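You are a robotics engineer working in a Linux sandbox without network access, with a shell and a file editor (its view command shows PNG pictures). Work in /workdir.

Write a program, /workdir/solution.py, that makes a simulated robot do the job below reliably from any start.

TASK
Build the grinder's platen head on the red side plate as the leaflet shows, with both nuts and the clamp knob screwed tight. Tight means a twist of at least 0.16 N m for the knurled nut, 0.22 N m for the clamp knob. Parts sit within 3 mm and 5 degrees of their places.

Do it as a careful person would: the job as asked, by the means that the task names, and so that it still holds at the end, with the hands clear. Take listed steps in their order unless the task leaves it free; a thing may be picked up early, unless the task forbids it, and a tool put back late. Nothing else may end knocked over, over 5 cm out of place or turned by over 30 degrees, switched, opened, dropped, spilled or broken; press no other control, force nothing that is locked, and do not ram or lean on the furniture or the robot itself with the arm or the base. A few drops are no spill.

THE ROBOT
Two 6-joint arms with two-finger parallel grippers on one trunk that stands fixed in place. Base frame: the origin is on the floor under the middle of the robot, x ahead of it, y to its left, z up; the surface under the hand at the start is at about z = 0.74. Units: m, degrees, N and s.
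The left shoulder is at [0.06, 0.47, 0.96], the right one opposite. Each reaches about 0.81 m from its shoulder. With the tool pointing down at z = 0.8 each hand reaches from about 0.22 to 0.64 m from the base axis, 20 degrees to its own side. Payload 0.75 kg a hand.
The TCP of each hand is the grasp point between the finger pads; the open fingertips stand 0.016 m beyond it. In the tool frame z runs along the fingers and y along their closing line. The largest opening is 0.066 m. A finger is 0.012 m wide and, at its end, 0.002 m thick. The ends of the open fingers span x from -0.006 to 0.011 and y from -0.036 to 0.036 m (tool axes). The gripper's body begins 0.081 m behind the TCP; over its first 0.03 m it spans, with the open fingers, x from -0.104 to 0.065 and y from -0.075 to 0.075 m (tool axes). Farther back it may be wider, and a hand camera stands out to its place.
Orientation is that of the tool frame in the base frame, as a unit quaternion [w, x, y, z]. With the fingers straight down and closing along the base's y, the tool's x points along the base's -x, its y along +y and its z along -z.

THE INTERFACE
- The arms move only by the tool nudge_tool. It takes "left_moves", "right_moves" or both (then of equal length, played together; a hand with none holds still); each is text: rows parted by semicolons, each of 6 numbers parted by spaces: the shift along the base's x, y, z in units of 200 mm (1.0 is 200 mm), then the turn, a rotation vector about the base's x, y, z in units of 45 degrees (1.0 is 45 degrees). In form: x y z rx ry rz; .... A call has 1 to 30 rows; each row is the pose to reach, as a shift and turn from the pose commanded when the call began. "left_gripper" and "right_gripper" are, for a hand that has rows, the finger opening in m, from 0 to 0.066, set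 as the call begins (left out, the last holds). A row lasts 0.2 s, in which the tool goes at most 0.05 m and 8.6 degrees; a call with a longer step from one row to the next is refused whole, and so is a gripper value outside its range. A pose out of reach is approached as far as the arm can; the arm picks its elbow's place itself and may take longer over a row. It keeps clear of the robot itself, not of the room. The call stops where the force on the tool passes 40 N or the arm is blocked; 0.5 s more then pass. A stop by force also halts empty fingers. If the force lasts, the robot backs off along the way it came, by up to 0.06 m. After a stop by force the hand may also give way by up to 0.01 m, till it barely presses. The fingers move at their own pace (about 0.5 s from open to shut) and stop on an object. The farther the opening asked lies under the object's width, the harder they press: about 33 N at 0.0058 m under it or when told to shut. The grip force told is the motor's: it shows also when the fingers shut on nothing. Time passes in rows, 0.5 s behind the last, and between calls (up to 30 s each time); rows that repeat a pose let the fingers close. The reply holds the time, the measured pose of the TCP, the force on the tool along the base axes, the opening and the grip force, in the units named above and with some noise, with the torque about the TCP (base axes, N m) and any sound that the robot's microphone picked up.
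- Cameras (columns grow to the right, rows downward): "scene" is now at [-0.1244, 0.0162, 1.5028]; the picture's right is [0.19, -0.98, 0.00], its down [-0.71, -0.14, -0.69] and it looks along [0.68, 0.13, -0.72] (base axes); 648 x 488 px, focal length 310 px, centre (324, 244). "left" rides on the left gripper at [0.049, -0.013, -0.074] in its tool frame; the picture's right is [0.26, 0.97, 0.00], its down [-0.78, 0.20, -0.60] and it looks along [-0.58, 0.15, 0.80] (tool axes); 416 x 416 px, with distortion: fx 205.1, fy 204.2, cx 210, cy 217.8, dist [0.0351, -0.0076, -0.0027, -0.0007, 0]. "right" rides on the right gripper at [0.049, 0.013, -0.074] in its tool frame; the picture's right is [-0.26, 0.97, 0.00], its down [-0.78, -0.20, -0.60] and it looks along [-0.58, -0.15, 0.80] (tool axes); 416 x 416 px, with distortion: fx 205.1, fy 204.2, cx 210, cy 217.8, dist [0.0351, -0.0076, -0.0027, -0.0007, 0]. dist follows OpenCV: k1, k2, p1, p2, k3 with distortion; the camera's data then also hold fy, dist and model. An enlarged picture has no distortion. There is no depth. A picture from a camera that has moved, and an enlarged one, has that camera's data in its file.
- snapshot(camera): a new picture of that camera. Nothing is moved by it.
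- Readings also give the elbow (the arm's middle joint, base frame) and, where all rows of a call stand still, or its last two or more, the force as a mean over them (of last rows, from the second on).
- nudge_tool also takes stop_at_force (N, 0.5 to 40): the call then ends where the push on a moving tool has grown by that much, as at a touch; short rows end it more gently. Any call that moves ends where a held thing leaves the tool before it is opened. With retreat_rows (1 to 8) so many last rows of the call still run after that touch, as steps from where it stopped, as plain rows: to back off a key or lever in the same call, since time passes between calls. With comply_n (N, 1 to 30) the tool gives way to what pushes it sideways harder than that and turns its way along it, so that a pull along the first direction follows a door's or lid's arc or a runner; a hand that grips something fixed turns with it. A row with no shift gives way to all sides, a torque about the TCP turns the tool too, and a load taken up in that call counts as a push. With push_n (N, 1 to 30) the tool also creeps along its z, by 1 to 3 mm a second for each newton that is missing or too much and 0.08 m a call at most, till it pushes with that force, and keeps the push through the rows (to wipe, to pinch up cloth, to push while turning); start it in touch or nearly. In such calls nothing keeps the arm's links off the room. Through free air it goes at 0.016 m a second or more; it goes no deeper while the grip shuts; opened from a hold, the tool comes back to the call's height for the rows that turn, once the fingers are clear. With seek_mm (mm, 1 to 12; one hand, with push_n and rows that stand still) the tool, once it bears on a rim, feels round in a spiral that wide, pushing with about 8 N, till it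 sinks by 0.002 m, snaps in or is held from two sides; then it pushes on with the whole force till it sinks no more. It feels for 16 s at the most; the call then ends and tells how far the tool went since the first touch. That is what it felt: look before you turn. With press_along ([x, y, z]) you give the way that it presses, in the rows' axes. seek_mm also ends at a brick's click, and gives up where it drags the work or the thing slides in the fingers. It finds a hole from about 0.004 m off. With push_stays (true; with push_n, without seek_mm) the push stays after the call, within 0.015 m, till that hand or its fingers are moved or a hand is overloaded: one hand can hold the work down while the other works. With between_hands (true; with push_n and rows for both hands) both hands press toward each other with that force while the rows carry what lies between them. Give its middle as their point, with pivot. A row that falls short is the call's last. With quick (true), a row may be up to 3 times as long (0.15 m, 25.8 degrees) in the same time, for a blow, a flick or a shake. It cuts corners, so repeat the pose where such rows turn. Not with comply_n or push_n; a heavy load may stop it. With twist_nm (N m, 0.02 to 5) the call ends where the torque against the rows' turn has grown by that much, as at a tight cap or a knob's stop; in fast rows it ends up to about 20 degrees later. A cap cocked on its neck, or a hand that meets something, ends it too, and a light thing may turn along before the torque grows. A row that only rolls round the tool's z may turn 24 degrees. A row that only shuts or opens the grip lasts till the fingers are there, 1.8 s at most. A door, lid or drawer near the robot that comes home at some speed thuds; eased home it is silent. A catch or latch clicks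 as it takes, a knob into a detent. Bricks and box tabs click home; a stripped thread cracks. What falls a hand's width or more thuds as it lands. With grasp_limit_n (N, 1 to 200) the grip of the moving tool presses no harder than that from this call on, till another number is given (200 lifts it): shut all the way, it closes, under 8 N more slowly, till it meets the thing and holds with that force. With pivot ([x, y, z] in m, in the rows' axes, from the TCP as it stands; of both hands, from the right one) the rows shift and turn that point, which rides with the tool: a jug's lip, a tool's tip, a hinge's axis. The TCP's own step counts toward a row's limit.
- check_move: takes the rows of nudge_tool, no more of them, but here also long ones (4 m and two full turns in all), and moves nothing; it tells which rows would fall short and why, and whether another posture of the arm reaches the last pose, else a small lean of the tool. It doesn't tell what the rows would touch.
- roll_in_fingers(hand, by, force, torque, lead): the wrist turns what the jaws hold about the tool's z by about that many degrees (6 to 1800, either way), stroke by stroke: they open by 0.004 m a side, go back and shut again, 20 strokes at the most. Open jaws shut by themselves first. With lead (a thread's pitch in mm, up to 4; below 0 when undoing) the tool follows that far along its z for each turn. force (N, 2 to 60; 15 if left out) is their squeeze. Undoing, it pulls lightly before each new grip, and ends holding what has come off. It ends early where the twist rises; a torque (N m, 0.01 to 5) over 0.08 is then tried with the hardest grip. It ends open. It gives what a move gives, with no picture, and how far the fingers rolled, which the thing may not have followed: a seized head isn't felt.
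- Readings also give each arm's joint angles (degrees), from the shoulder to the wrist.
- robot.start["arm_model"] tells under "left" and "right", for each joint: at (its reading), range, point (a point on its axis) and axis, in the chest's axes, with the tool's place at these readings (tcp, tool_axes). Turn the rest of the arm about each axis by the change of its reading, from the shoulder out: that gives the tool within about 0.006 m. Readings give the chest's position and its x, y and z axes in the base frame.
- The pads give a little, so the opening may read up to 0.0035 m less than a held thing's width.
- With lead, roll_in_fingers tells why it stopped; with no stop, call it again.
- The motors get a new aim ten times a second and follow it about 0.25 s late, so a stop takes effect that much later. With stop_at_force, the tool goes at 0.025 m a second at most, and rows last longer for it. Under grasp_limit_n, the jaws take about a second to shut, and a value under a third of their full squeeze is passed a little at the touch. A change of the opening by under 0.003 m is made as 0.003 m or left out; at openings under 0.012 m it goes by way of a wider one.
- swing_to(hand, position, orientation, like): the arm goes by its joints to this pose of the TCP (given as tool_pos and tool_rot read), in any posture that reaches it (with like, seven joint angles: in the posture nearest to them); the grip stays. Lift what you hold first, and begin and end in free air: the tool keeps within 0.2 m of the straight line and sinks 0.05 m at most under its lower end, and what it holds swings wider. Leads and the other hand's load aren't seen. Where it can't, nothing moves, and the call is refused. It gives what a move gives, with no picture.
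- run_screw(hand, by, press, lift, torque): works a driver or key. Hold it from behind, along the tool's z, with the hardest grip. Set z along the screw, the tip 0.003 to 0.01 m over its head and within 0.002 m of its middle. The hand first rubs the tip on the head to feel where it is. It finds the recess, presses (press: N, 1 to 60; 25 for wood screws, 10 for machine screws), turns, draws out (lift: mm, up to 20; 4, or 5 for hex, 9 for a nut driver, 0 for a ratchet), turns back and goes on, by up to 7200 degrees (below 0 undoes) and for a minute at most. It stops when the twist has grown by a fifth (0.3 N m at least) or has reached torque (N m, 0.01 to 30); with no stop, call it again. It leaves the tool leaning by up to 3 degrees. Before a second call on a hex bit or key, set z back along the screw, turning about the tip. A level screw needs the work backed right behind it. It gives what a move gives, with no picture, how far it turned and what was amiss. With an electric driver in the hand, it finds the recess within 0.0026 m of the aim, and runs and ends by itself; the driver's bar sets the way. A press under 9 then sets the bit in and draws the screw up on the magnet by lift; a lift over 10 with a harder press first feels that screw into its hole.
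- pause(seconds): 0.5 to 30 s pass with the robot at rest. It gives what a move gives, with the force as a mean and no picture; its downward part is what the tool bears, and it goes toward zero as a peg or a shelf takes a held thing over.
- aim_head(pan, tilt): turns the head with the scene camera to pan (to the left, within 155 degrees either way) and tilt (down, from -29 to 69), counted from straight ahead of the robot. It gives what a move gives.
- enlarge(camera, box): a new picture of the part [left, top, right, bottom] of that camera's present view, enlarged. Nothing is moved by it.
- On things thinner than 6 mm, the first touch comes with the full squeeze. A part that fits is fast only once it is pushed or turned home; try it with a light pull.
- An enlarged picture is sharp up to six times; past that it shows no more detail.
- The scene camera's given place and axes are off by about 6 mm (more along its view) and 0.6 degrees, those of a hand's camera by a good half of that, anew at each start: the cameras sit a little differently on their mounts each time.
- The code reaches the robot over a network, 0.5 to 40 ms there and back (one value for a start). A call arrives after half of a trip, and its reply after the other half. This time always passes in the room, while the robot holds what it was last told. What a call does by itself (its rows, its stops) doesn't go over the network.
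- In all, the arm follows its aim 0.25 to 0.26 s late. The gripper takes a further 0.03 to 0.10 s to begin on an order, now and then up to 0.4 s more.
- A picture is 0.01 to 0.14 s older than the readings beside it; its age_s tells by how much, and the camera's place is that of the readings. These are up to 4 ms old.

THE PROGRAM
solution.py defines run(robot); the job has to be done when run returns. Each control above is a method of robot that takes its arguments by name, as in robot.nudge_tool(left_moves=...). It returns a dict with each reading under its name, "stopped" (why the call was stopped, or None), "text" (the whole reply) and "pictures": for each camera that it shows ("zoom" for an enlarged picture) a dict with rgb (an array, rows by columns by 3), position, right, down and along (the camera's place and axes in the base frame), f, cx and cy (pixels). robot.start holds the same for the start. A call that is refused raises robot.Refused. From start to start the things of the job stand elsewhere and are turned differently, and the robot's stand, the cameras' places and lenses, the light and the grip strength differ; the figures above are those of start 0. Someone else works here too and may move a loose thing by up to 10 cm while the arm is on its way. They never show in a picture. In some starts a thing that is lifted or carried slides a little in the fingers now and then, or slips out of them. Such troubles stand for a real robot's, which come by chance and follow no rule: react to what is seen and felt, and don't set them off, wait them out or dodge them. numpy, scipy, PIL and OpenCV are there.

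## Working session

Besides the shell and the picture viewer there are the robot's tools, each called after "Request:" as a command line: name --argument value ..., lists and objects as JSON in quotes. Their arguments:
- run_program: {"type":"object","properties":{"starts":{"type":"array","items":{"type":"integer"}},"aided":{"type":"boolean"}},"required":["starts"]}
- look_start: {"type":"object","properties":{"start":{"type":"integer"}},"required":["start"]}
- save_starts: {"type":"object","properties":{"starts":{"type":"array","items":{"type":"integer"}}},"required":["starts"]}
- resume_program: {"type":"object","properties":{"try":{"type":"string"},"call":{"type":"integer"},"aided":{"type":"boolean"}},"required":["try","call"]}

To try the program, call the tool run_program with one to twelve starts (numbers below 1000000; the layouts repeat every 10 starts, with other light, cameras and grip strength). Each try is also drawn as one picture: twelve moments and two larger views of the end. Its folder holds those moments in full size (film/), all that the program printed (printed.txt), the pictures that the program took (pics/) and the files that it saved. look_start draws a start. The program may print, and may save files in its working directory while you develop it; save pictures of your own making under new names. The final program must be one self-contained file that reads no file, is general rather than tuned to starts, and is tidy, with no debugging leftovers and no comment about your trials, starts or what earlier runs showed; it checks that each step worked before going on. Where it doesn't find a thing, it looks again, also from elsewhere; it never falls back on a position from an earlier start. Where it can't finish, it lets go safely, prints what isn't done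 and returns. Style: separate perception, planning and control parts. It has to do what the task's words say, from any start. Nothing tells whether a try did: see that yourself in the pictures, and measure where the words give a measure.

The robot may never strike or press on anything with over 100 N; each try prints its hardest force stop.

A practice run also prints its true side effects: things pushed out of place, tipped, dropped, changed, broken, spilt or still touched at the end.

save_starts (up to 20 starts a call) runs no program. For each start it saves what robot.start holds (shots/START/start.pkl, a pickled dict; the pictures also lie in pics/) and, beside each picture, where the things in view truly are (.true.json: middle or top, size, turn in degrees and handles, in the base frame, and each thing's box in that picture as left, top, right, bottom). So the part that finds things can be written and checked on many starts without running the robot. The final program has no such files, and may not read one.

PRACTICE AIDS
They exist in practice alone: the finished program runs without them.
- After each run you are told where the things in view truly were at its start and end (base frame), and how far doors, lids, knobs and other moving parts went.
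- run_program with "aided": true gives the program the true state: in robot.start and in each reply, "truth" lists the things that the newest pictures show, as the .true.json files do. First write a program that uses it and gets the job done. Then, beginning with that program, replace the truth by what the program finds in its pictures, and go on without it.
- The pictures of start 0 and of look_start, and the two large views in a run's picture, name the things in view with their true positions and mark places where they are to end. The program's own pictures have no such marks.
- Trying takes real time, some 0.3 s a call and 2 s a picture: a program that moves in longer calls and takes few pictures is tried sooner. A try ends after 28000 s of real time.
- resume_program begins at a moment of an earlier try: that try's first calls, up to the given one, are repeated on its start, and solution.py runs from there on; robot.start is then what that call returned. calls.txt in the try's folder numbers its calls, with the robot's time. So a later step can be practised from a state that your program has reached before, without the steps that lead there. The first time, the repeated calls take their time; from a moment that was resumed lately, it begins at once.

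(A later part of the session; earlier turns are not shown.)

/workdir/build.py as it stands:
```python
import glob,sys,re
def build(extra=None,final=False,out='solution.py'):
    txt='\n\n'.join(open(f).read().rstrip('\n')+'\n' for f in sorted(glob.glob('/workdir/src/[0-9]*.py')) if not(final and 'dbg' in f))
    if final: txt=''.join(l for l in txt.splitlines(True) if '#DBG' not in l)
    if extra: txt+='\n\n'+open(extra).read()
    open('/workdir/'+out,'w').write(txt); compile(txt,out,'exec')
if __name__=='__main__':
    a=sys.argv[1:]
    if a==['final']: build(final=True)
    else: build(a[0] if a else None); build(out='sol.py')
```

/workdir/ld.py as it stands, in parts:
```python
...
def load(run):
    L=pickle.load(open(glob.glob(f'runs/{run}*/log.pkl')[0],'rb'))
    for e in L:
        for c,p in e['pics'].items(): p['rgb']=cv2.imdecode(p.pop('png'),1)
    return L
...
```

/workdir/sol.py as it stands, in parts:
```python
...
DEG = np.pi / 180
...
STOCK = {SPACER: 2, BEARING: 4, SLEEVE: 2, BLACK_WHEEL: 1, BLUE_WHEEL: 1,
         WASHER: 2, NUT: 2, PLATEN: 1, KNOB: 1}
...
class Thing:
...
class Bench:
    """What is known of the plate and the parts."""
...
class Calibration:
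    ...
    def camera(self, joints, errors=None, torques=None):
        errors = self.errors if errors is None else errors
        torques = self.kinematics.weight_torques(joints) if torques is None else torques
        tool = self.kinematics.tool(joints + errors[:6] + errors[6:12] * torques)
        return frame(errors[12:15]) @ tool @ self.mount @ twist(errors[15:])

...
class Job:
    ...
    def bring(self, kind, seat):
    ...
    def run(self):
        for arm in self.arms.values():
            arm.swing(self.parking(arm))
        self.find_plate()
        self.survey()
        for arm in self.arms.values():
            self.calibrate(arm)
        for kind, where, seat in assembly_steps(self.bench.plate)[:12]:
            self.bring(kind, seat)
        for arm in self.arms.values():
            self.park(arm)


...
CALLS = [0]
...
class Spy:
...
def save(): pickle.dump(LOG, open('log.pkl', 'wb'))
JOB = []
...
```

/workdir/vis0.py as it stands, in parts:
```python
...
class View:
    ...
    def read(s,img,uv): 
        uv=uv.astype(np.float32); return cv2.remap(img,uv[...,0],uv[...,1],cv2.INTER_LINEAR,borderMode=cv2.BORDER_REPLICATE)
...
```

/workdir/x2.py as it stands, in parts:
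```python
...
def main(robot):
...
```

```bash
cd /workdir && ls runs && ls runs/013_start0 | head -30 && tail -60 runs/013_start0/log.txt && tail -5 runs/013_start0/calls.txt | cut -c1-300
```

```text
002_start1
003_start0
004_start0
004_start1
004_start2
004_start3
004_start4
004_start5
004_start6
004_start7
004_start8
004_start9
005_start0
006_start0
007_start0
008_start0
010_start0
010_start13
011_start0
012_start0
013_start0
calls.txt
film
film.png
log.pkl
log.txt
pics
printed.txt
solution.py
v0005_plate.jpg
v0015_tips.jpg
v0017_fix.jpg
v0019_fix.jpg
v0021_fix.jpg
v0023_fix.jpg
v0025_fix.jpg
v0027_fix.jpg
v0031_tips.jpg
v0033_fix.jpg
v0035_fix.jpg
v0037_fix.jpg
v0039_fix.jpg
v0041_fix.jpg
v0043_fix.jpg
v0046_part.jpg
v0051_part.jpg
v0059_part.jpg
v0061_part.jpg
v0063_fix.jpg
v0069_part.jpg
v0071_part.jpg
369  look bearing 0.85 369 [-0.3 -0.1  0.2] [-0.0  0.0 -0.0]
372  at grasp [ 0.6 -0.2  0.3]
373  gripped 30.10 33.20 [0.5 0.6 0.3]
375  look bearing 0.97 364 [0.4 0.6 0.2] [-0.4  0.1  0.0]
375    truth [ 2.1 12.7 -0.1] tilt 0 mine 0.54 at [0.295, 0.01, 0.769]
377  look bearing 0.97 373 [-0.1 -0.1  0.1] [-0.1 -0.1 -0.0]
377    truth [ 3.3 10.3 -0.9] tilt 0 mine 0.42 at [0.491, -0.092, 0.901]
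379  fix 0.99 470 [-0.8 -0.4 -0.5] [ 0.3 -0.4 -0.0]
382  at entry [ 0.5 -0.5  0.7]
382    truth [ 3.6 10.8 -0.9] tilt 0 mine 0.05 at [0.491, -0.09, 0.89]
383  entered [ 0.6  0.1 -0.4]
384  down [-0.1 -0.5  3.6] [-1.4, -2.6, 9.7]
387  look bearing 0.96 281 [-0.7 -0.2  1.1] [-0.0 -0.0  0.0]
387    truth [ 3.1 10.2 -0.0] tilt 0 mine 0.00 at [0.49, -0.09, 0.859]
387 CARRY washer left cost 22.42 tilt 8.00 from [535.7 271.7 757.0] -52.63 to [486.9  79.8 864.0] -42.43
390  look washer 0.99 96 [ 0.4 -0.8 -1.2] [-0.0  0.0 -0.0]
392  look washer 0.99 162 [ 0.1 -0.1 -0.1] [-0.0  0.0  0.0]
396  at grasp [-0.3 -0.1 -0.0]
397  gripped 22.30 33.40 [ 0.5  0.2 -0.3]
399  look washer 1.00 100 [ 0.7 -0.1 -0.3] [-0.2 -0.4  0.0]
399    truth [ 2.2 11.6  2.1] tilt 0 mine 0.18 at [0.539, 0.282, 0.784]
401  look washer 0.76 79 [-0.1  0.1  0.3] [-0.1 -0.2  0.0]
401    truth [ 3.9 10.0 -0.4] tilt 0 mine 0.43 at [0.492, 0.089, 0.898]
403  fix 0.92 611 [-0.1 -0.1  0.1] [ 0.1 -0.1  0.2]
404  at entry [-0.5 -0.1  1.5]
404    truth [ 3.6 10.3 -0.2] tilt 1 mine 0.06 at [0.49, 0.09, 0.889]
405  entered [ 0.2 -0.9  0.2]
406  down [-0.1 -0.6  0.2] [0.5, -1.1, 6.8]
409  look washer 0.97 65 [-1.1  0.2  0.5] [0.0 0.0 0.0]
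409    truth [ 3.1 10.2  0.5] tilt 0 mine 0.00 at [0.49, 0.09, 0.867]
409 CARRY washer left cost 0.60 tilt 0.00 from [542.2 333.3 757.0] -55.83 to [290.0   0.0 740.0] -63.92
411  look washer 0.99 98 [ 0.7 -0.2 -0.9] [-0.0  0.0  0.0]
415  look washer 0.98 161 [-0.3 -0.2 -0.6] [-0.0  0.0  0.0]
418  at grasp [-0.8  0.5 -0.5]
419  gripped 22.30 32.90 [-0.0  0.3 -0.4]
421  look washer 0.95 96 [ 0.3 -0.2  0.1] [ 0.1 -0.2 -0.0]
421    truth [ 2.9 11.0  1.5] tilt 0 mine 0.20 at [0.545, 0.344, 0.785]
424  look washer 0.97 96 [ 0.0 -0.1 -0.1] [-0.0  0.1  0.0]
424    truth [ 4.9 11.1 -0.9] tilt 0 mine 0.19 at [0.293, 0.009, 0.757]
426  at entry [-0.7 -0.3  0.8]
426    truth [ 4.7 11.3 -1.3] tilt 0 mine 0.19 at [0.294, 0.011, 0.746]
427  down [-0.3 -0.9  1.0] [-1.4, 1.8, 8.4]
430  look washer 0.96 157 [ 0.3 -0.7  1.1] [-0.0  0.0 -0.0]
430    truth [ 4.0 11.0 -0.5] tilt 0 mine 0.00 at [0.294, 0.011, 0.742]
430 CARRY washer right cost 21.95 tilt 8.00 from [290.0   0.0 740.0] 63.92 to [ 486.9 -100.2  864.0] 40.90
433  look washer 0.97 94 [ 3.0 -1.5 -1.3] [ 0.0 -0.0 -0.0]
436  look washer 0.98 160 [-0.6 -0.3  0.3] [-0.0 -0.0  0.0]
438  at grasp [0.5 0.6 0.2]
439  gripped 22.30 33.20 [1.0 0.2 0.2]
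441  look washer 1.00 109 [ 0.9 -0.2 -0.0] [-0.1 -0.3 -0.0]
441    truth [ 2.3 12.0  1.1] tilt 0 mine 0.33 at [0.295, 0.01, 0.767]
443  look washer 0.73 82 [-0.2 -0.1  0.3] [-0.1 -0.1  0.0]
443    truth [ 2.9 10.0 -0.5] tilt 0 mine 0.12 at [0.492, -0.091, 0.899]
445  fix 0.91 664 [-0.4 -0.4 -0.2] [ 0.2 -0.2  0.1]
447  at entry [-0.1 -0.2 -0.6]
447    truth [ 3.2 10.4 -0.1] tilt 0 mine 0.18 at [0.49, -0.09, 0.887]
448  entered [0.9 0.4 0.2]
449  down [ 0.2 -0.2  1.7] [-0.6, 0.5, 5.7]
452  look washer 0.94 64 [-0.1 -0.3  0.4] [-0.0  0.0  0.0]
452    truth [ 3.1 10.2  0.5] tilt 0 mine 0.00 at [0.49, -0.09, 0.867]
449 758.7 s nudge_tool
450 760.2 s nudge_tool
451 762.1 s nudge_tool
452 762.2 s enlarge
453 767.8 s nudge_tool
```

View /workdir/start0/pics/000_scene.png

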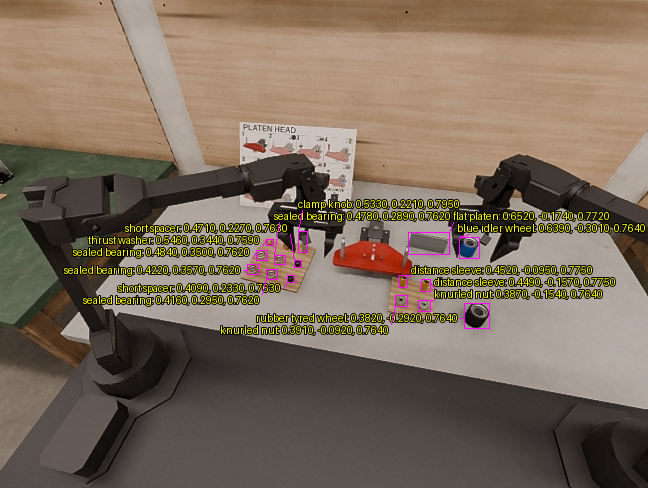

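```bash
cd /workdir && cat >> src/90_dbg.py <<'EOF'
KINDS = {k.name: k for k in STOCK}
def checkpoint(job, tag):
    b = job.bench
    st = dict(call=CALLS[0], plate=b.plate, free=b.free_spots, scene_eye=job.scene_eye,
              things=[(t.kind.name, {k: v for k, v in vars(t).items() if k != 'kind'}) for t in b.things], arms={})
    for s, a in job.arms.items():
        c = a.calibration
        st['arms'][s] = dict(cal=dict(mount=c.mount, errors=c.errors, sightings=c.sightings), load=b.things.index(a.load) if a.load else None,
                             lens=dict(focal=a.camera.lens.focal, centre=a.camera.lens.centre, size=a.camera.lens.size),
                             own={k: getattr(a, k) for k in ('local', 'stiction', 'droop', 'held', 'aim')})
    st['lens'] = dict(focal=job.scene.lens.focal, centre=job.scene.lens.centre, size=job.scene.lens.size)
    pickle.dump(st, open('ck%04d_%s.pkl' % (CALLS[0], tag), 'wb'))
def restore(robot, blob):
    import base64, zlib
    st = pickle.loads(zlib.decompress(base64.b64decode(blob)))
    CALLS[0] = st['call']
    pic = dict(rgb=np.zeros((8, 8, 3), np.uint8), right=[1, 0, 0], down=[0, 1, 0], along=[0, 0, 1], position=[0, 0, 0], f=1, cx=1, cy=1)
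    robot.start = dict(robot.start, pictures={k: pic for k in ('left', 'right', 'scene')})
    job = Job(robot)
    job.bench = Bench(st['plate'], [Thing(KINDS[n], **d) for n, d in st['things']], st['free'])
    job.scene_eye = st['scene_eye']; vars(job.scene.lens).update(st['lens'])
    for s, a in job.arms.items():
        d = st['arms'][s]
        vars(a.calibration).update(d['cal']); vars(a.camera.lens).update(d['lens']); vars(a).update(d['own'])
        a.load = None if d['load'] is None else job.bench.things[d['load']]
    JOB[:] = [job]
    return job
EOF
python3 - <<'EOF'
p='/workdir/src/70_job.py'
s=open(p).read()
s=s.replace("""            self.bring(kind, seat)
        for arm""","""            checkpoint(self, kind.name.replace(' ', ''))  #DBG
            self.bring(kind, seat)
        checkpoint(self, 'end')  #DBG
        for arm""")
open(p,'w').write(s)
EOF
cat > rs.py <<'EOF'
"""rs.py RUN CALL extra.py : builds solution.py that restores the checkpoint and calls main(job)"""
import sys,glob,base64,zlib,build
run,call,extra=sys.argv[1:4]
f=glob.glob('/workdir/runs/%s*/ck%04d_*.pkl'%(run,int(call)))[0]
blob=base64.b64encode(zlib.compress(open(f,'rb').read())).decode()
open('/tmp/extra.py','w').write(open(extra).read()+'''

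BLOB = %r
def run(robot):
    robot = Spy(robot)
    try:
        main(restore(robot, BLOB))
    except Trouble as t:
        print("Not done:", t)
    finally:
        save()
'''%blob)
build.build('/tmp/extra.py'); build.build(out='sol.py'); print(f)
EOF
python3 build.py && echo ok
```

```text
ok
```

Request:
run_program --starts '[0,3]' --aided true

```text
start 0: the program ran to its end; ended at 755 s after 444 calls; force stops 0; side effects: none; picture: runs/014_start0/film.png
truly, at the start (base frame, m): short spacer middle [0.409, 0.233, 0.763], turned -96.0 degrees; sealed bearing middle [0.422, 0.357, 0.762], turned -96.0 degrees; distance sleeve middle [0.452, -0.095, 0.775], turned -93.0 degrees; rubber tyred wheel middle [0.382, -0.292, 0.764], turned -77.0 degrees; sealed bearing middle [0.484, 0.35, 0.762], turned -96.0 degrees; thrust washer middle [0.546, 0.344, 0.759], turned -96.0 degrees; short spacer middle [0.471, 0.227, 0.763], turned -96.0 degrees; sealed bearing middle [0.416, 0.295, 0.762], turned -96.0 degrees; distance sleeve middle [0.449, -0.157, 0.775], turned -93.0 degrees; blue idler wheel middle [0.639, -0.301, 0.764], turned -71.0 degrees; sealed bearing middle [0.478, 0.289, 0.762], turned -96.0 degrees; thrust washer middle [0.539, 0.282, 0.759], turned -96.0 degrees; flat platen middle [0.652, -0.174, 0.772], turned -96.0 degrees; knurled nut middle [0.391, -0.092, 0.764], turned -93.0 degrees; knurled nut middle [0.387, -0.154, 0.764], turned -93.0 degrees; clamp knob middle [0.533, 0.221, 0.795], turned -96.0 degrees
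truly, at the end (base frame, m): short spacer middle [0.49, -0.09, 0.802], turned -151.0 degrees; sealed bearing middle [0.49, 0.09, 0.813], turned -119.0 degrees; distance sleeve middle [0.49, -0.09, 0.836], turned -62.0 degrees; rubber tyred wheel middle [0.49, 0.09, 0.836], turned -22.0 degrees; thrust washer middle [0.49, -0.09, 0.867], turned -127.0 degrees; short spacer middle [0.49, 0.09, 0.802], turned -107.0 degrees; sealed bearing middle [0.49, -0.09, 0.859], turned -147.0 degrees; distance sleeve middle [0.49, 0.09, 0.836], turned -25.0 degrees; blue idler wheel middle [0.49, -0.09, 0.836], turned -84.0 degrees; sealed bearing middle [0.49, 0.09, 0.859], turned -114.0 degrees; thrust washer middle [0.49, 0.09, 0.867], turned -75.0 degrees; flat platen middle [0.652, -0.174, 0.772], turned -96.0 degrees; knurled nut middle [0.391, -0.092, 0.764], turned -93.0 degrees; knurled nut middle [0.387, -0.154, 0.764], turned -93.0 degrees; clamp knob middle [0.533, 0.221, 0.795], turned -96.0 degrees; bearing board middle [0.477, 0.289, 0.755], turned -96.0 degrees

start 3: the program ran to its end; ended at 827 s after 510 calls; force stops 0; side effects: none; picture: runs/014_start3/film.png
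truly, at the start (base frame, m): short spacer middle [0.437, 0.353, 0.763], turned -126.0 degrees; sealed bearing middle [0.51, 0.454, 0.762], turned -126.0 degrees; distance sleeve middle [0.532, -0.072, 0.775], turned -118.0 degrees; rubber tyred wheel middle [0.414, -0.253, 0.764], turned -57.0 degrees; sealed bearing middle [0.56, 0.417, 0.762], turned -126.0 degrees; thrust washer middle [0.61, 0.381, 0.759], turned -126.0 degrees; short spacer middle [0.487, 0.317, 0.763], turned -126.0 degrees; sealed bearing middle [0.474, 0.404, 0.762], turned -126.0 degrees; distance sleeve middle [0.504, -0.127, 0.775], turned -118.0 degrees; blue idler wheel middle [0.658, -0.241, 0.764], turned -77.0 degrees; sealed bearing middle [0.524, 0.367, 0.762], turned -126.0 degrees; thrust washer middle [0.574, 0.331, 0.759], turned -126.0 degrees; flat platen middle [0.628, -0.129, 0.772], turned -97.0 degrees; knurled nut middle [0.478, -0.044, 0.764], turned -118.0 degrees; knurled nut middle [0.449, -0.098, 0.764], turned -118.0 degrees; clamp knob middle [0.538, 0.281, 0.795], turned -126.0 degrees
truly, at the end (base frame, m): short spacer middle [0.49, 0.01, 0.802], turned -145.0 degrees; rubber tyred wheel middle [0.49, 0.19, 0.836], turned 8.0 degrees; sealed bearing middle [0.49, 0.01, 0.859], turned 174.0 degrees; thrust washer middle [0.502, 0.195, 0.876], turned -107.0 degrees; short spacer middle [0.49, 0.19, 0.802], turned -141.0 degrees; blue idler wheel middle [0.49, 0.01, 0.836], turned -29.0 degrees; sealed bearing middle [0.49, 0.19, 0.859], turned -129.0 degrees; thrust washer middle [0.57, 0.333, 0.759], turned -126.0 degrees; flat platen middle [0.628, -0.129, 0.772], turned -97.0 degrees; knurled nut middle [0.478, -0.044, 0.764], turned -118.0 degrees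; knurled nut middle [0.449, -0.098, 0.764], turned -118.0 degrees; clamp knob middle [0.536, 0.284, 0.795], turned -125.0 degrees; bearing board middle [0.521, 0.37, 0.755], turned -125.0 degrees
```

```bash
cd /workdir && grep -v truth runs/014_start3/log.txt | cut -c1-170 | tail -130
```

```text
137  down [ 0.7 -0.0 -0.6] [-5.1, 2.5, 16.2]
140  look bearing 0.93 336 [-0.1  0.1  1.7] [0.0 0.0 0.0]
140 CARRY bearing left cost 4.87 tilt 22.00 from [515.0 444.4 757.0] -3.23 to [493.7   0.9 808.0] -47.25
142  look bearing 0.99 271 [-0.7  1.2  1.2] [ 0.0  0.0 -0.0]
150  look bearing 0.93 397 [0.0 0.0 0.0] [0.0 0.0 0.0]
165  at grasp [8.5 0.5 3.4]
166  gripped 28.80 33.40 [8.5 0.2 3.4]
168  look bearing 0.86 367 [-2.7  0.5 -1.0] [-1.6  2.4  0.0]
170  look bearing 0.93 386 [-0.1  0.1  0.1] [-0.1  0.1 -0.0]
172  fix 0.96 411 [ 1.3 -0.5  0.3] [-0.3  0.0 -0.0]
179  at entry [-0.0  0.8 -3.3]
180  entered [-0.4  0.4 -4.3]
181  down [ 1.2 -0.6  0.6] [-0.6, 0.5, 9.7]
184  look bearing 0.99 356 [ 0.7 -0.3  1.7] [-0.0  0.0  0.0]
184 CARRY sleeve right cost 0.00 tilt 0.00 from [ 506.6 -136.3  757.1] 36.77 to [290.0   0.0 740.0] 63.92
187  look sleeve 0.98 101 [-0.8 -0.9  1.4] [0.0 0.0 0.0]
191  look sleeve 0.94 150 [-0.3  0.5 -0.4] [ 0.0  0.0 -0.0]
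194  at grasp [ 0.3 -0.0  0.3]
195  gripped 16.90 33.20 [ 0.4 -0.0  0.4]
197  look sleeve 0.83 91 [ 0.6  0.2 -1.3] [-0.3  1.0 -0.0]
199  look sleeve 0.93 102 [ 0.1 -0.0  0.1] [-0.1 -0.1 -0.0]
201  at entry [0.2 0.4 0.2]
202  down [1.1 1.6 1.0] [0.9, 2.5, 9.1]
205  look sleeve 0.97 156 [0.4 0.4 2.8] [ 0.0  0.0 -0.0]
205 CARRY sleeve left cost 0.00 tilt 0.00 from [290.0   0.0 740.0] -63.92 to [494.3 180.9 818.0] -33.65
208  look sleeve 0.98 96 [1.1 0.4 0.4] [-0.0  0.0  0.0]
212  look sleeve 0.99 155 [ 0.0 -0.1 -0.0] [-0.0  0.0 -0.0]
219  at grasp [-0.6 -0.9 -0.6]
220  gripped 16.90 33.00 [-0.1 -0.5 -1.0]
222  look sleeve 0.92 90 [-0.3 -0.0 -0.5] [ 0.1 -0.4  0.0]
224  look sleeve 0.73 74 [-0.0  0.1 -0.1] [0.4 0.1 0.0]
226  fix 0.92 397 [-0.3  0.0 -0.7] [ 0.0 -0.1 -0.1]
227  at entry [-0.0  0.1  1.4]
228  entered [-2.0  1.1 -5.1]
229  down [-0.0  0.2 -1.2] [2.6, -1.8, 12.3]
232  look sleeve 0.26 19 [-0.5 -0.3  0.4] [-0.0  0.0 -0.0]
232 CARRY sleeve right cost 8.41 tilt 29.00 from [535.7 -81.6 757.0] 39.23 to [493.7   0.9 818.0] 47.36
235  look sleeve 0.94 104 [-0.6 -0.4  0.5] [ 0.0  0.0 -0.0]
238  look sleeve 0.95 158 [-0.1 -0.0  0.2] [0.0 0.0 0.0]
241  at grasp [0.8 0.6 0.2]
242  gripped 16.60 33.50 [1.6 0.6 0.6]
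244  look sleeve 0.91 94 [1.5 0.8 0.8] [ 0.6  0.1 -0.0]
246  look sleeve 0.61 65 [-0.0 -0.2  0.0] [-0.1 -0.2  0.0]
248  fix 0.95 740 [ 0.3  0.9 -1.7] [-0.2 -0.2  0.2]
252  at entry [ 0.7 -0.2 -1.1]
253  entered [0.7 0.5 1.3]
254  down [0.2 0.4 0.9] [-0.4, 0.3, 3.3]
257  look sleeve 0.18 25 [-2.0 -0.9  1.8] [-0.0 -0.0  0.0]
257 CARRY black wheel right cost 0.00 tilt 0.00 from [ 416.6 -261.3  740.1] 30.33 to [300.0   0.0 740.0] 62.95
259  look black wheel 1.00 254 [-1.0 -0.1  0.0] [0.0 0.0 0.0]
262  look black wheel 1.00 330 [ 0.2  0.1 -0.2] [-0.0  0.0  0.0]
265  at grasp [ 0.4  0.1 -0.7]
266  gripped 50.00 32.70 [-0.4 -0.1 -0.9]
268  look black wheel 0.91 300 [ 0.2  0.4 -0.1] [ 0.1  0.1 -0.0]
270  look black wheel 0.92 294 [-0.0 -0.0  0.0] [-0.0 -0.0  0.0]
273  at entry [-0.6 -0.4 -0.6]
274  down [-0.2  0.5  1.2] [-3.4, -5.7, 4.5]
277  look black wheel 1.00 327 [0.1 0.3 1.4] [-0.0  0.0  0.0]
277 CARRY black wheel left cost 0.00 tilt 0.00 from [300.0   0.0 740.0] -62.95 to [494.3 180.9 812.0] -33.65
280  look black wheel 1.00 241 [ 0.3 -0.5  0.0] [-0.0  0.0 -0.0]
286  look black wheel 1.00 319 [ 0.1  0.2 -0.2] [0.0 0.0 0.0]
291  at grasp [ 0.7  0.5 -1.1]
292  gripped 49.70 33.10 [ 0.6  0.4 -1.1]
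294  look black wheel 0.92 290 [ 0.5  0.4 -0.0] [0.0 0.1 0.0]
296  look black wheel 0.90 294 [-0.0  0.0 -0.0] [-0.0  0.0 -0.0]
298  fix 0.90 120 [ 0.3 -0.5  0.2] [ 0.0  0.0 -0.0]
301  at entry [ 0.3 -0.0 -0.6]
302  entered [-2.6  1.5 -4.1]
303  down [-0.8  0.0 -2.6] [2.3, -1.7, 2.8]
306  look black wheel 0.99 342 [-0.5  0.2  0.1] [0.0 0.0 0.0]
306 CARRY blue wheel right cost 8.59 tilt 29.00 from [ 660.7 -250.4  739.9] 0.08 to [493.7   0.9 812.0] 47.36
309  look blue wheel 0.94 260 [-1.1 -0.1 -0.9] [ 0.0  0.0 -0.0]
315  look blue wheel 0.97 317 [ 0.0 -0.1 -0.2] [ 0.0  0.0 -0.0]
319  at grasp [-0.2 -0.3 -0.1]
320  gripped 49.00 32.60 [-0.2  0.2  0.0]
322  look blue wheel 0.94 306 [-0.1  0.4 -0.3] [0.2 0.1 0.0]
324  look blue wheel 0.92 297 [-0.2  0.1  0.0] [0.1 0.1 0.0]
326  fix 0.86 503 [ 0.1  1.0 -0.1] [-0.3 -0.1  0.1]
332  at entry [ 0.2  0.7 -1.2]
333  entered [ 0.0 -0.0 -2.8]
334  down [ 0.2  1.0 -0.1] [-1.8, -0.9, 4.0]
337  look blue wheel 0.80 237 [0.1 0.1 0.5] [-0.0  0.0 -0.0]
337 CARRY bearing left cost 37.69 tilt 0.00 from [528.5 357.8 757.0] -43.47 to [494.3 180.9 854.0] -43.65
340  look bearing 0.95 285 [-0.3  0.9  1.1] [0.0 0.0 0.0]
348  look bearing 0.84 378 [-0.1  0.0 -0.2] [ 0.0  0.0 -0.0]
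361  at grasp [-0.9 -1.9  0.4]
362  gripped 30.20 33.20 [ 0.4 -1.6  0.5]
364  look bearing 0.88 357 [-0.0 -1.4  0.1] [-0.1 -0.1 -0.0]
366  look bearing 0.92 371 [-0.0  0.0  0.1] [-0.0  0.0 -0.0]
368  fix 0.82 372 [ 2.0 -0.5  0.3] [-0.1  0.5 -0.2]
372  at entry [-0.1  0.8  0.7]
373  entered [ 0.3  1.2 -1.9]
374  down [ 1.1 -0.1  2.5] [0.2, -0.5, 7.7]
377  look bearing 0.92 316 [1.1 0.0 1.3] [-0.0  0.0  0.0]
377 CARRY bearing left cost 41.19 tilt 22.00 from [564.9 407.8 757.0] 2.98 to [493.7   0.9 854.0] -57.25
379  look bearing 0.98 265 [-1.0 -0.2  1.2] [-0.0  0.0  0.0]
387  look bearing 0.92 395 [-0.1  0.0 -0.2] [-0.0  0.0  0.0]
402  at grasp [1.9 5.8 1.0]
403  gripped 30.20 33.00 [2.8 3.9 1.4]
405  look bearing 0.98 384 [-0.2  3.4  0.4] [-0.2 -0.1 -0.0]
407  look bearing 0.96 370 [-0.5  0.7 -0.1] [ 0.6 -0.7 -0.0]
409  fix 0.92 452 [-0.9 -0.4  0.0] [ 0.2 -0.1  0.2]
416  at entry [-3.7  1.1 -4.2]
417  entered [-1.7  1.0 -3.2]
418  down [-0.2  0.1  1.5] [-0.5, 1.5, 10.2]
421  look bearing 0.99 253 [-0.5  0.3  0.7] [ 0.0 -0.0  0.0]
421 CARRY washer left cost 24.67 tilt 0.00 from [614.9 371.2 757.0] -60.10 to [494.3 180.9 864.0] -33.65
423  look washer 1.00 102 [0.5 5.1 0.4] [-0.0  0.0  0.0]
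431  look washer 0.99 162 [-0.1 -0.2 -0.0] [0.0 0.0 0.0]
446  at grasp [-1.4 -4.4 -0.2]
447  gripped 22.30 32.80 [-0.6 -3.7  0.1]
449  look washer 0.95 121 [-2.4 -0.5  0.1] [-0.5  0.5  0.0]
451  look washer 0.75 97 [-0.1 -0.0  0.1] [-0.3 -0.1  0.0]
453  fix 0.93 622 [ 0.3 -0.0 -0.3] [-0.2  0.1 -0.3]
460  at entry [ 1.3  1.5 -0.2]
461  entered [4.8 1.4 5.1]
462  down [ 6.5 -1.4 10.3] [0.2, -2.1, 13.5]
465  look washer 0.47 73 [-1.8 -0.1  1.5] [ 0.0 -0.0  0.0]
465 CARRY washer left cost 28.91 tilt 22.00 from [578.4 321.2 757.0] -66.01 to [493.7   0.9 864.0] -57.25
467  look washer 1.00 97 [-1.3  4.5  0.4] [-0.0 -0.0 -0.0]
475  look washer 1.00 162 [-0.5  0.1  0.1] [-0.0 -0.0  0.0]
490  at grasp [ 1.3 -8.8  7.3]
491  gripped 0.00 24.90 [ 2.0 -8.0  6.8]
493  look washer 0.00 0 [ 0.2 -2.7  0.0] [0.0 0.0 0.0]
495  look washer 0.03 2 [ 2.8 -3.2 -0.0] [ 0.0 -0.0  0.0]
497  fix 0.92 650 [-0.0 -0.6 -0.4] [-0.1  0.0  0.1]
504  at entry [ 0.4  1.4 -7.1]
505  entered [ 2.8 -0.1 -0.4]
506  down [ 5.8 -2.4  4.0] [1.6, -1.8, 5.3]
509  look washer 0.46 66 [-4.9  4.9  6.1] [ 0.0  0.0 -0.0]
```

View /workdir/runs/014_start3/film.png

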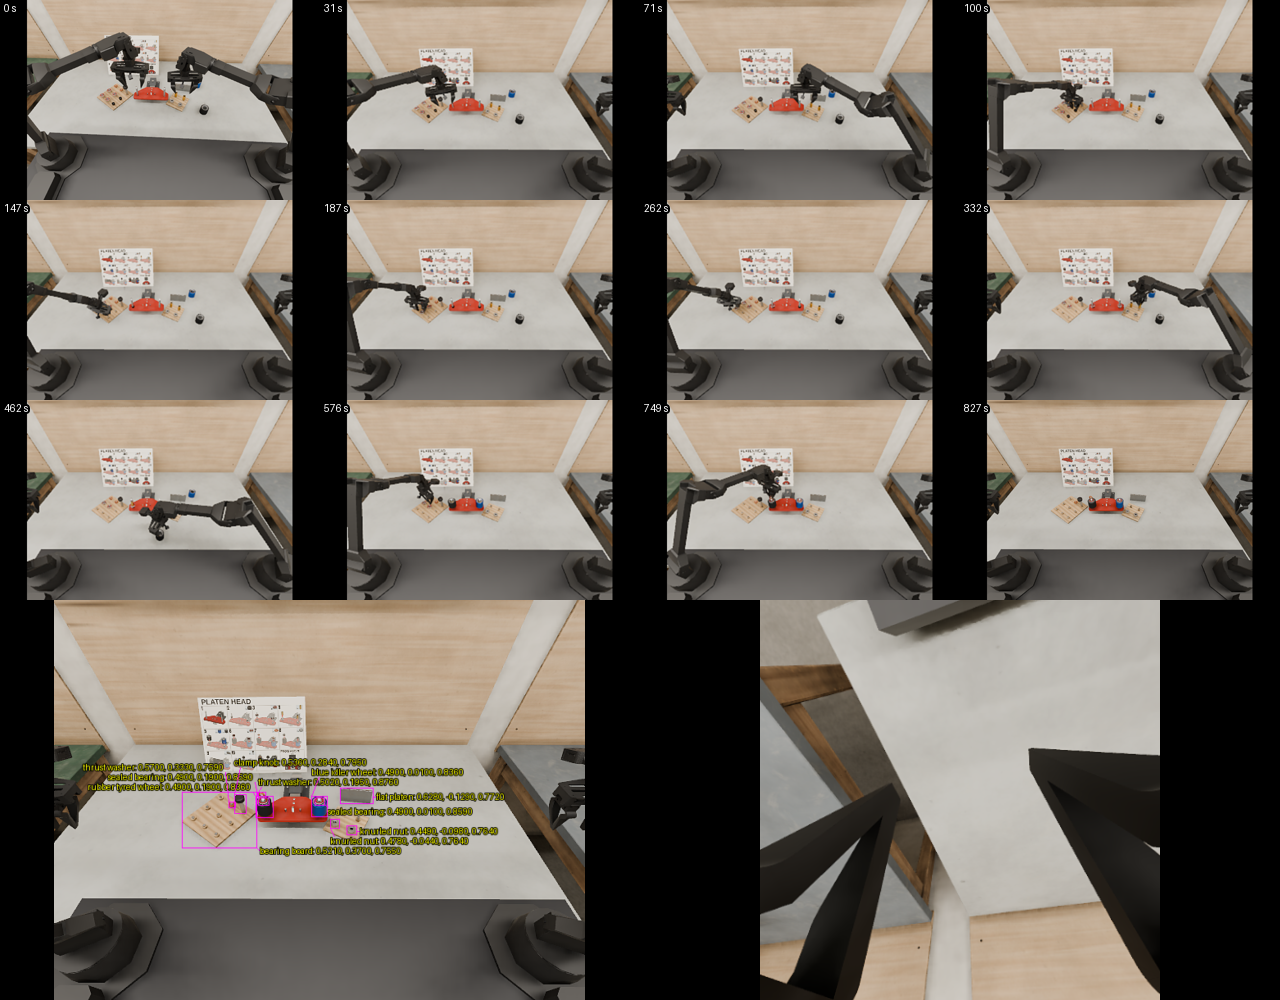

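```bash
cd /workdir && cat > an3.py <<'EOF'
import pickle,sys,numpy as np
from sol import *
np.set_printoptions(suppress=True,precision=2,linewidth=220,floatmode='fixed')
L=pickle.load(open(sys.argv[1]+'/log.pkl','rb'))
a,b=int(sys.argv[2]),int(sys.argv[3])
for e in L:
    if e['what']=='follow' and a<=e['call']<=b:
        print(e['call'],e['side'][0],e['n'],int(e['free']),'err',e['err'][:3]*1000,'q-tgt',(e['q']-e['target'])/DEG,'mv',(e['q']-e['start'])/DEG,'w',e['ways'].astype(int),'dr',e['droop']/DEG,'st',e['stiction']/DEG)
EOF
python3 an3.py runs/014_start3 141 166 | cut -c1-260;  python3 an3.py runs/014_start3 476 490 | cut -c1-260
```

```text
141 l 20 1 err [ -0.35   2.49 -11.27] q-tgt [-0.25  1.31  1.13 -0.21 -3.33  0.17] mv [-31.42  -8.34  44.14   1.50 -52.47  -1.73] w [-1  1  1  1 -1 -1] dr [-0.16  1.56 -2.14  0.38  2.17 -0.47] st [0.20 1.49 0.90 0.08 0.30 0.32]
143 l 2 1 err [ 4.22  0.88 -8.68] q-tgt [-0.09  1.48  0.39  0.01 -3.42  0.10] mv [-0.02  3.33 -0.14  0.68 -3.85 -0.71] w [ 1  1 -1  1 -1 -1] dr [-0.12  1.50 -2.20  0.41  2.23 -0.50] st [0.17 1.45 0.86 0.10 0.26 0.33]
144 l 2 1 err [8.83 0.94 1.21] q-tgt [-0.09  0.30  0.30 -0.18 -3.45  0.01] mv [-0.00 -1.18 -0.09 -0.18 -0.03 -0.09] w [ 1 -1 -1  0  1 -1] dr [-0.11  1.44 -2.26  0.41  2.29 -0.51] st [0.18 1.41 0.90 0.10 0.22 0.34]
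145 l 2 1 err [10.23  1.39  4.16] q-tgt [-0.06 -0.04  0.26 -0.98 -3.45  0.99] mv [ 0.03 -0.34 -0.04 -0.81 -0.00  0.99] w [ 1 -1 -1  1  1  0] dr [-0.10  1.39 -2.30  0.41  2.35 -0.51] st [0.19 1.44 0.90 0.10 0.26 0.35]
146 l 2 1 err [ 6.11 -0.01 -5.95] q-tgt [-0.03  1.23  0.21  0.40 -3.35 -0.52] mv [ 0.03  1.27 -0.05  1.39  0.11 -1.52] w [ 1  1 -1  1  1 -1] dr [-0.09  1.40 -2.34  0.47  2.41 -0.51] st [0.20 1.43 0.90 0.10 0.30 0.35]
147 l 2 1 err [10.22  0.44  5.40] q-tgt [ 0.01 -0.22  0.21 -0.35 -3.20  0.43] mv [ 0.01 -1.44  0.00 -0.75  0.15  0.95] w [ 0 -1 -1 -1  1  1] dr [-0.08  1.34 -2.37  0.41  2.47 -0.45] st [0.20 1.39 0.90 0.06 0.30 0.31]
148 l 2 1 err [ 5.89 -0.15 -5.96] q-tgt [-0.01  1.23  0.14  0.55 -3.14 -0.58] mv [-0.01  1.44 -0.07  0.89  0.05 -1.01] w [ 0  1 -1  1  1 -1] dr [-0.08  1.37 -2.41  0.46  2.53 -0.51] st [0.20 1.37 0.90 0.03 0.30 0.27]
149 l 2 1 err [9.68 0.09 4.15] q-tgt [ 0.02 -0.05  0.14 -0.06 -3.04  0.32] mv [ 0.02 -1.28 -0.00 -0.60  0.10  0.90] w [ 0 -1 -1 -1  1  1] dr [-0.08  1.31 -2.43  0.40  2.59 -0.45] st [0.20 1.33 0.90 0.03 0.30 0.23]
151 l 2 1 err [ 6.90  0.30 -4.79] q-tgt [-0.04  1.17 -0.07  0.16 -2.93 -0.33] mv [-0.04  1.80 -0.18  0.28 -0.51 -0.72] w [ 0  1 -1  1  1 -1] dr [-0.08  1.32 -2.45  0.41  2.65 -0.50] st [0.20 1.33 0.90 0.03 0.30 0.19]
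152 l 2 1 err [5.06 0.73 1.31] q-tgt [ 0.06 -0.07  0.79 -1.14 -3.04  1.18] mv [ 0.11 -1.24  0.83 -1.31 -0.11  1.50] w [ 1 -1  1 -1  1  1] dr [-0.08  1.26 -2.44  0.39  2.71 -0.45] st [0.20 1.29 0.89 0.03 0.30 0.16]
153 l 1 1 err [ 4.91  0.09 -5.81] q-tgt [-0.04  1.19 -0.04  0.34 -2.45 -0.14] mv [-0.10  1.26 -0.80  1.49  0.59 -1.31] w [-1  1 -1  1  1 -1] dr [-0.09  1.27 -2.50  0.45  2.77 -0.51] st [0.19 1.28 0.85 0.03 0.30 0.12]
154 l 1 1 err [6.26 0.52 2.28] q-tgt [-0.01 -0.10  0.62 -0.33 -3.04  0.58] mv [ 0.03 -1.30  0.66 -0.68 -0.59  0.72] w [ 1 -1  1 -1  1  1] dr [-0.09  1.21 -2.49  0.39  2.83 -0.49] st [0.19 1.24 0.85 0.03 0.30 0.11]
155 l 1 1 err [ 6.15  1.40 -4.44] q-tgt [-0.02  1.08 -0.12 -1.11 -2.52  0.90] mv [-0.02  1.18 -0.73 -0.77  0.51  0.32] w [ 0  1 -1  1  1 -1] dr [-0.08  1.22 -2.55  0.44  2.89 -0.55] st [0.19 1.23 0.81 0.03 0.30 0.10]
156 l 1 1 err [ 4.95 -0.17  2.36] q-tgt [ 0.03 -0.19  0.60  0.28 -2.53 -0.10] mv [ 0.03 -1.27  0.71  1.38 -0.01 -1.01] w [ 0 -1  1  1  1 -1] dr [-0.08  1.16 -2.53  0.50  2.95 -0.61] st [0.19 1.19 0.80 0.07 0.30 0.14]
157 l 1 1 err [ 5.86  0.89 -4.03] q-tgt [-0.02  0.98 -0.03 -0.64 -2.52  0.28] mv [-0.02  1.17 -0.63 -0.92  0.01  0.38] w [ 0  1 -1 -1  1  1] dr [-0.08  1.19 -2.59  0.46  3.01 -0.60] st [0.19 1.17 0.76 0.04 0.30 0.13]
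158 l 2 1 err [ 0.20 -0.48 -6.03] q-tgt [-0.02  0.77  0.75  1.28 -2.47 -1.07] mv [-0.02  1.30  0.84  2.09 -1.50 -1.52] w [ 0  1  1  1  1 -1] dr [-0.08  1.13 -2.59  0.52  3.07 -0.64] st [0.19 1.13 0.75 0.03 0.30 0.10]
159 l 1 1 err [7.59 0.05 4.71] q-tgt [-0.04 -0.30  0.27  0.36 -2.48 -0.58] mv [ 0.00 -1.07 -0.48 -0.92 -0.01  0.49] w [ 1 -1 -1 -1  1  1] dr [-0.08  1.07 -2.65  0.46  3.13 -0.58] st [0.19 1.09 0.71 0.03 0.30 0.10]
160 l 2 1 err [ 7.93 -1.05 -2.57] q-tgt [ 0.09  0.96 -0.27  0.38 -2.65  0.02] mv [ 0.13  1.25 -0.54  0.02 -0.17  0.60] w [ 1  1 -1 -1  1  1] dr [-0.08  1.12 -2.69  0.41  3.19 -0.52] st [0.19 1.06 0.74 0.06 0.30 0.14]
161 l 2 1 err [5.61 0.20 1.79] q-tgt [ 0.00  0.02  0.24 -0.21 -2.16  0.21] mv [-0.09 -0.93  0.51 -0.59  0.49  0.21] w [-1 -1  1 -1  1  0] dr [-0.09  1.06 -2.65  0.35  3.25 -0.52] st [0.18 1.02 0.71 0.10 0.30 0.14]
162 l 1 1 err [8.43 0.10 3.18] q-tgt [ 0.00  0.03  0.01 -0.20 -2.49  0.05] mv [ 0.00  0.03 -0.23  0.01 -0.33 -0.18] w [ 0  0 -1  1  1 -1] dr [-0.09  1.05 -2.68  0.38  3.31 -0.52] st [0.18 1.02 0.69 0.08 0.30 0.14]
163 l 2 1 err [ 8.03 -0.19  3.56] q-tgt [ 0.02 -0.04  0.04 -0.09 -2.36  0.56] mv [ 0.02 -0.09  0.04  0.11  0.13  0.51] w [ 0 -1  0  1  1 -1] dr [-0.09  1.05 -2.69  0.41  3.37 -0.53] st [0.18 1.02 0.69 0.10 0.30 0.14]
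164 l 2 1 err [ 5.00  0.21 -2.40] q-tgt [-0.05  0.67  0.04  0.04 -2.19 -0.04] mv [-0.05  0.71 -0.00  0.10  0.17 -0.60] w [ 0  1 -1  1  1 -1] dr [-0.09  1.06 -2.69  0.43  3.43 -0.59] st [0.18 1.02 0.69 0.10 0.30 0.18]
165 l 1 1 err [8.54 0.53 3.44] q-tgt [ 0.02  0.02 -0.04 -0.74 -2.38  1.04] mv [ 0.02 -0.64 -0.09 -0.74 -0.19  1.08] w [ 0 -1 -1  0  1  1] dr [-0.09  1.00 -2.69  0.42  3.49 -0.58] st [0.18 0.98 0.69 0.10 0.30 0.18]
476 l 2 1 err [  1.41 -10.71   4.38] q-tgt [-0.16  0.80 -1.74  3.68  2.51 -3.71] mv [-0.03 -0.01  0.11 -0.01 -0.56 -0.18] w [ 1 -1  1 -1 -1  1] dr [ 0.59  2.00 -4.08 -1.20  4.65  0.93] st [0.60 1.13 0.90 0.10 0.30 0.40]
477 l 2 1 err [  0.97 -10.70   3.38] q-tgt [-0.16  0.80 -1.49  3.86  2.22 -3.63] mv [ 0.00  0.00  0.25  0.18 -0.29  0.07] w [ 1 -1  1 -1 -1  1] dr [ 0.62  1.94 -4.02 -1.26  4.59  0.99] st [0.60 1.17 0.90 0.10 0.30 0.40]
478 l 2 1 err [ -0.12 -10.99   2.39] q-tgt [-0.12  0.83 -1.34  3.88  2.20 -3.85] mv [ 0.04  0.03  0.15  0.02 -0.02 -0.22] w [ 1 -1  1 -1 -1  1] dr [ 0.64  1.88 -3.96 -1.32  4.53  1.05] st [0.60 1.21 0.90 0.10 0.30 0.40]
479 l 2 1 err [ -0.70 -10.61   3.48] q-tgt [-0.15  0.60 -1.13  3.88  2.21 -3.64] mv [-0.03 -0.23  0.22 -0.00  0.01  0.21] w [ 1 -1  1 -1 -1  1] dr [ 0.66  1.82 -3.90 -1.38  4.47  1.11] st [0.60 1.25 0.90 0.10 0.30 0.40]
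480 l 2 1 err [  0.22 -10.78   3.52] q-tgt [-0.00  0.58 -1.17  3.48  1.91 -3.54] mv [ 0.15 -0.02 -0.05 -0.40 -0.30  0.10] w [ 1 -1  1 -1 -1  1] dr [ 0.68  1.76 -3.84 -1.44  4.41  1.17] st [0.60 1.29 0.90 0.10 0.30 0.40]
481 l 2 1 err [ -1.26 -10.15   3.93] q-tgt [-0.10  0.47 -1.06  3.49  2.29 -3.31] mv [-0.10 -0.11  0.11  0.01  0.38  0.22] w [ 0 -1  1 -1 -1  1] dr [ 0.68  1.70 -3.78 -1.50  4.35  1.23] st [0.60 1.33 0.90 0.10 0.30 0.40]
482 l 2 1 err [  1.09 -11.03   4.88] q-tgt [-0.05  0.48 -1.19  3.76  1.87 -3.46] mv [ 0.05  0.01 -0.13  0.27 -0.42 -0.15] w [ 1 -1  1 -1 -1  1] dr [ 0.68  1.64 -3.72 -1.56  4.29  1.29] st [0.60 1.37 0.90 0.10 0.30 0.40]
483 l 3 1 err [ -3.77 -10.24  -6.64] q-tgt [-0.07  1.73 -1.24  3.66  2.10 -3.32] mv [-0.01  2.13 -0.04  0.31 -0.56 -0.44] w [ 1  1  1 -1 -1  1] dr [ 0.69  1.58 -3.66 -1.62  4.23  1.35] st [0.60 1.41 0.90 0.10 0.30 0.40]
484 l 2 1 err [  0.79 -11.20   4.33] q-tgt [ 0.01  0.48 -1.11  3.69  1.78 -3.23] mv [ 0.08 -1.25  0.13  0.03 -0.32  0.09] w [ 1 -1  1 -1 -1  1] dr [ 0.70  1.52 -3.60 -1.68  4.17  1.41] st [0.60 1.37 0.90 0.10 0.30 0.40]
485 l 2 1 err [ 0.66 -9.66  4.08] q-tgt [-0.07  0.48 -1.16  3.27  1.90 -3.03] mv [-0.07  0.00 -0.05 -0.42  0.12  0.20] w [ 0 -1  1 -1 -1  1] dr [ 0.70  1.46 -3.54 -1.74  4.11  1.47] st [0.60 1.41 0.90 0.10 0.30 0.40]
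486 l 2 1 err [  0.71 -10.60   4.74] q-tgt [-0.05  0.43 -1.13  3.58  1.91 -3.25] mv [ 0.02 -0.05  0.03  0.32  0.01 -0.22] w [ 1 -1  1 -1 -1  1] dr [ 0.70  1.40 -3.48 -1.80  4.05  1.53] st [0.60 1.45 0.90 0.10 0.30 0.40]
487 l 2 1 err [  1.76 -10.43   5.31] q-tgt [ 0.01  0.35 -1.13  3.38  1.62 -3.22] mv [ 0.06 -0.08  0.01 -0.21 -0.29  0.02] w [ 1 -1  1 -1 -1  1] dr [ 0.70  1.34 -3.42 -1.86  3.99  1.59] st [0.60 1.49 0.90 0.10 0.30 0.40]
488 l 2 1 err [ 0.56 -9.75  6.80] q-tgt [-0.05  0.09 -1.00  3.17  1.97 -3.03] mv [-0.05 -0.26  0.13 -0.21  0.35  0.19] w [ 0 -1  1 -1 -1  1] dr [ 0.70  1.29 -3.36 -1.92  3.93  1.65] st [0.60 1.52 0.90 0.10 0.30 0.40]
489 l 2 1 err [ 1.15 -8.73  7.07] q-tgt [-0.06  0.08 -1.17  2.88  2.10 -2.94] mv [-0.06  0.03 -0.17 -0.29  0.13  0.10] w [ 0 -1  1 -1 -1  1] dr [ 0.70  1.27 -3.30 -1.98  3.87  1.71] st [0.60 1.53 0.90 0.10 0.30 0.40]
490 l 2 1 err [ 1.30 -8.81  7.31] q-tgt [-0.12  0.02 -0.99  3.10  1.87 -3.02] mv [-0.02 -0.09  0.18  0.23 -0.23 -0.08] w [ 1 -1  1 -1 -1  1] dr [ 0.70  1.26 -3.24 -2.04  3.81  1.77] st [0.60 1.54 0.90 0.10 0.30 0.40]
```

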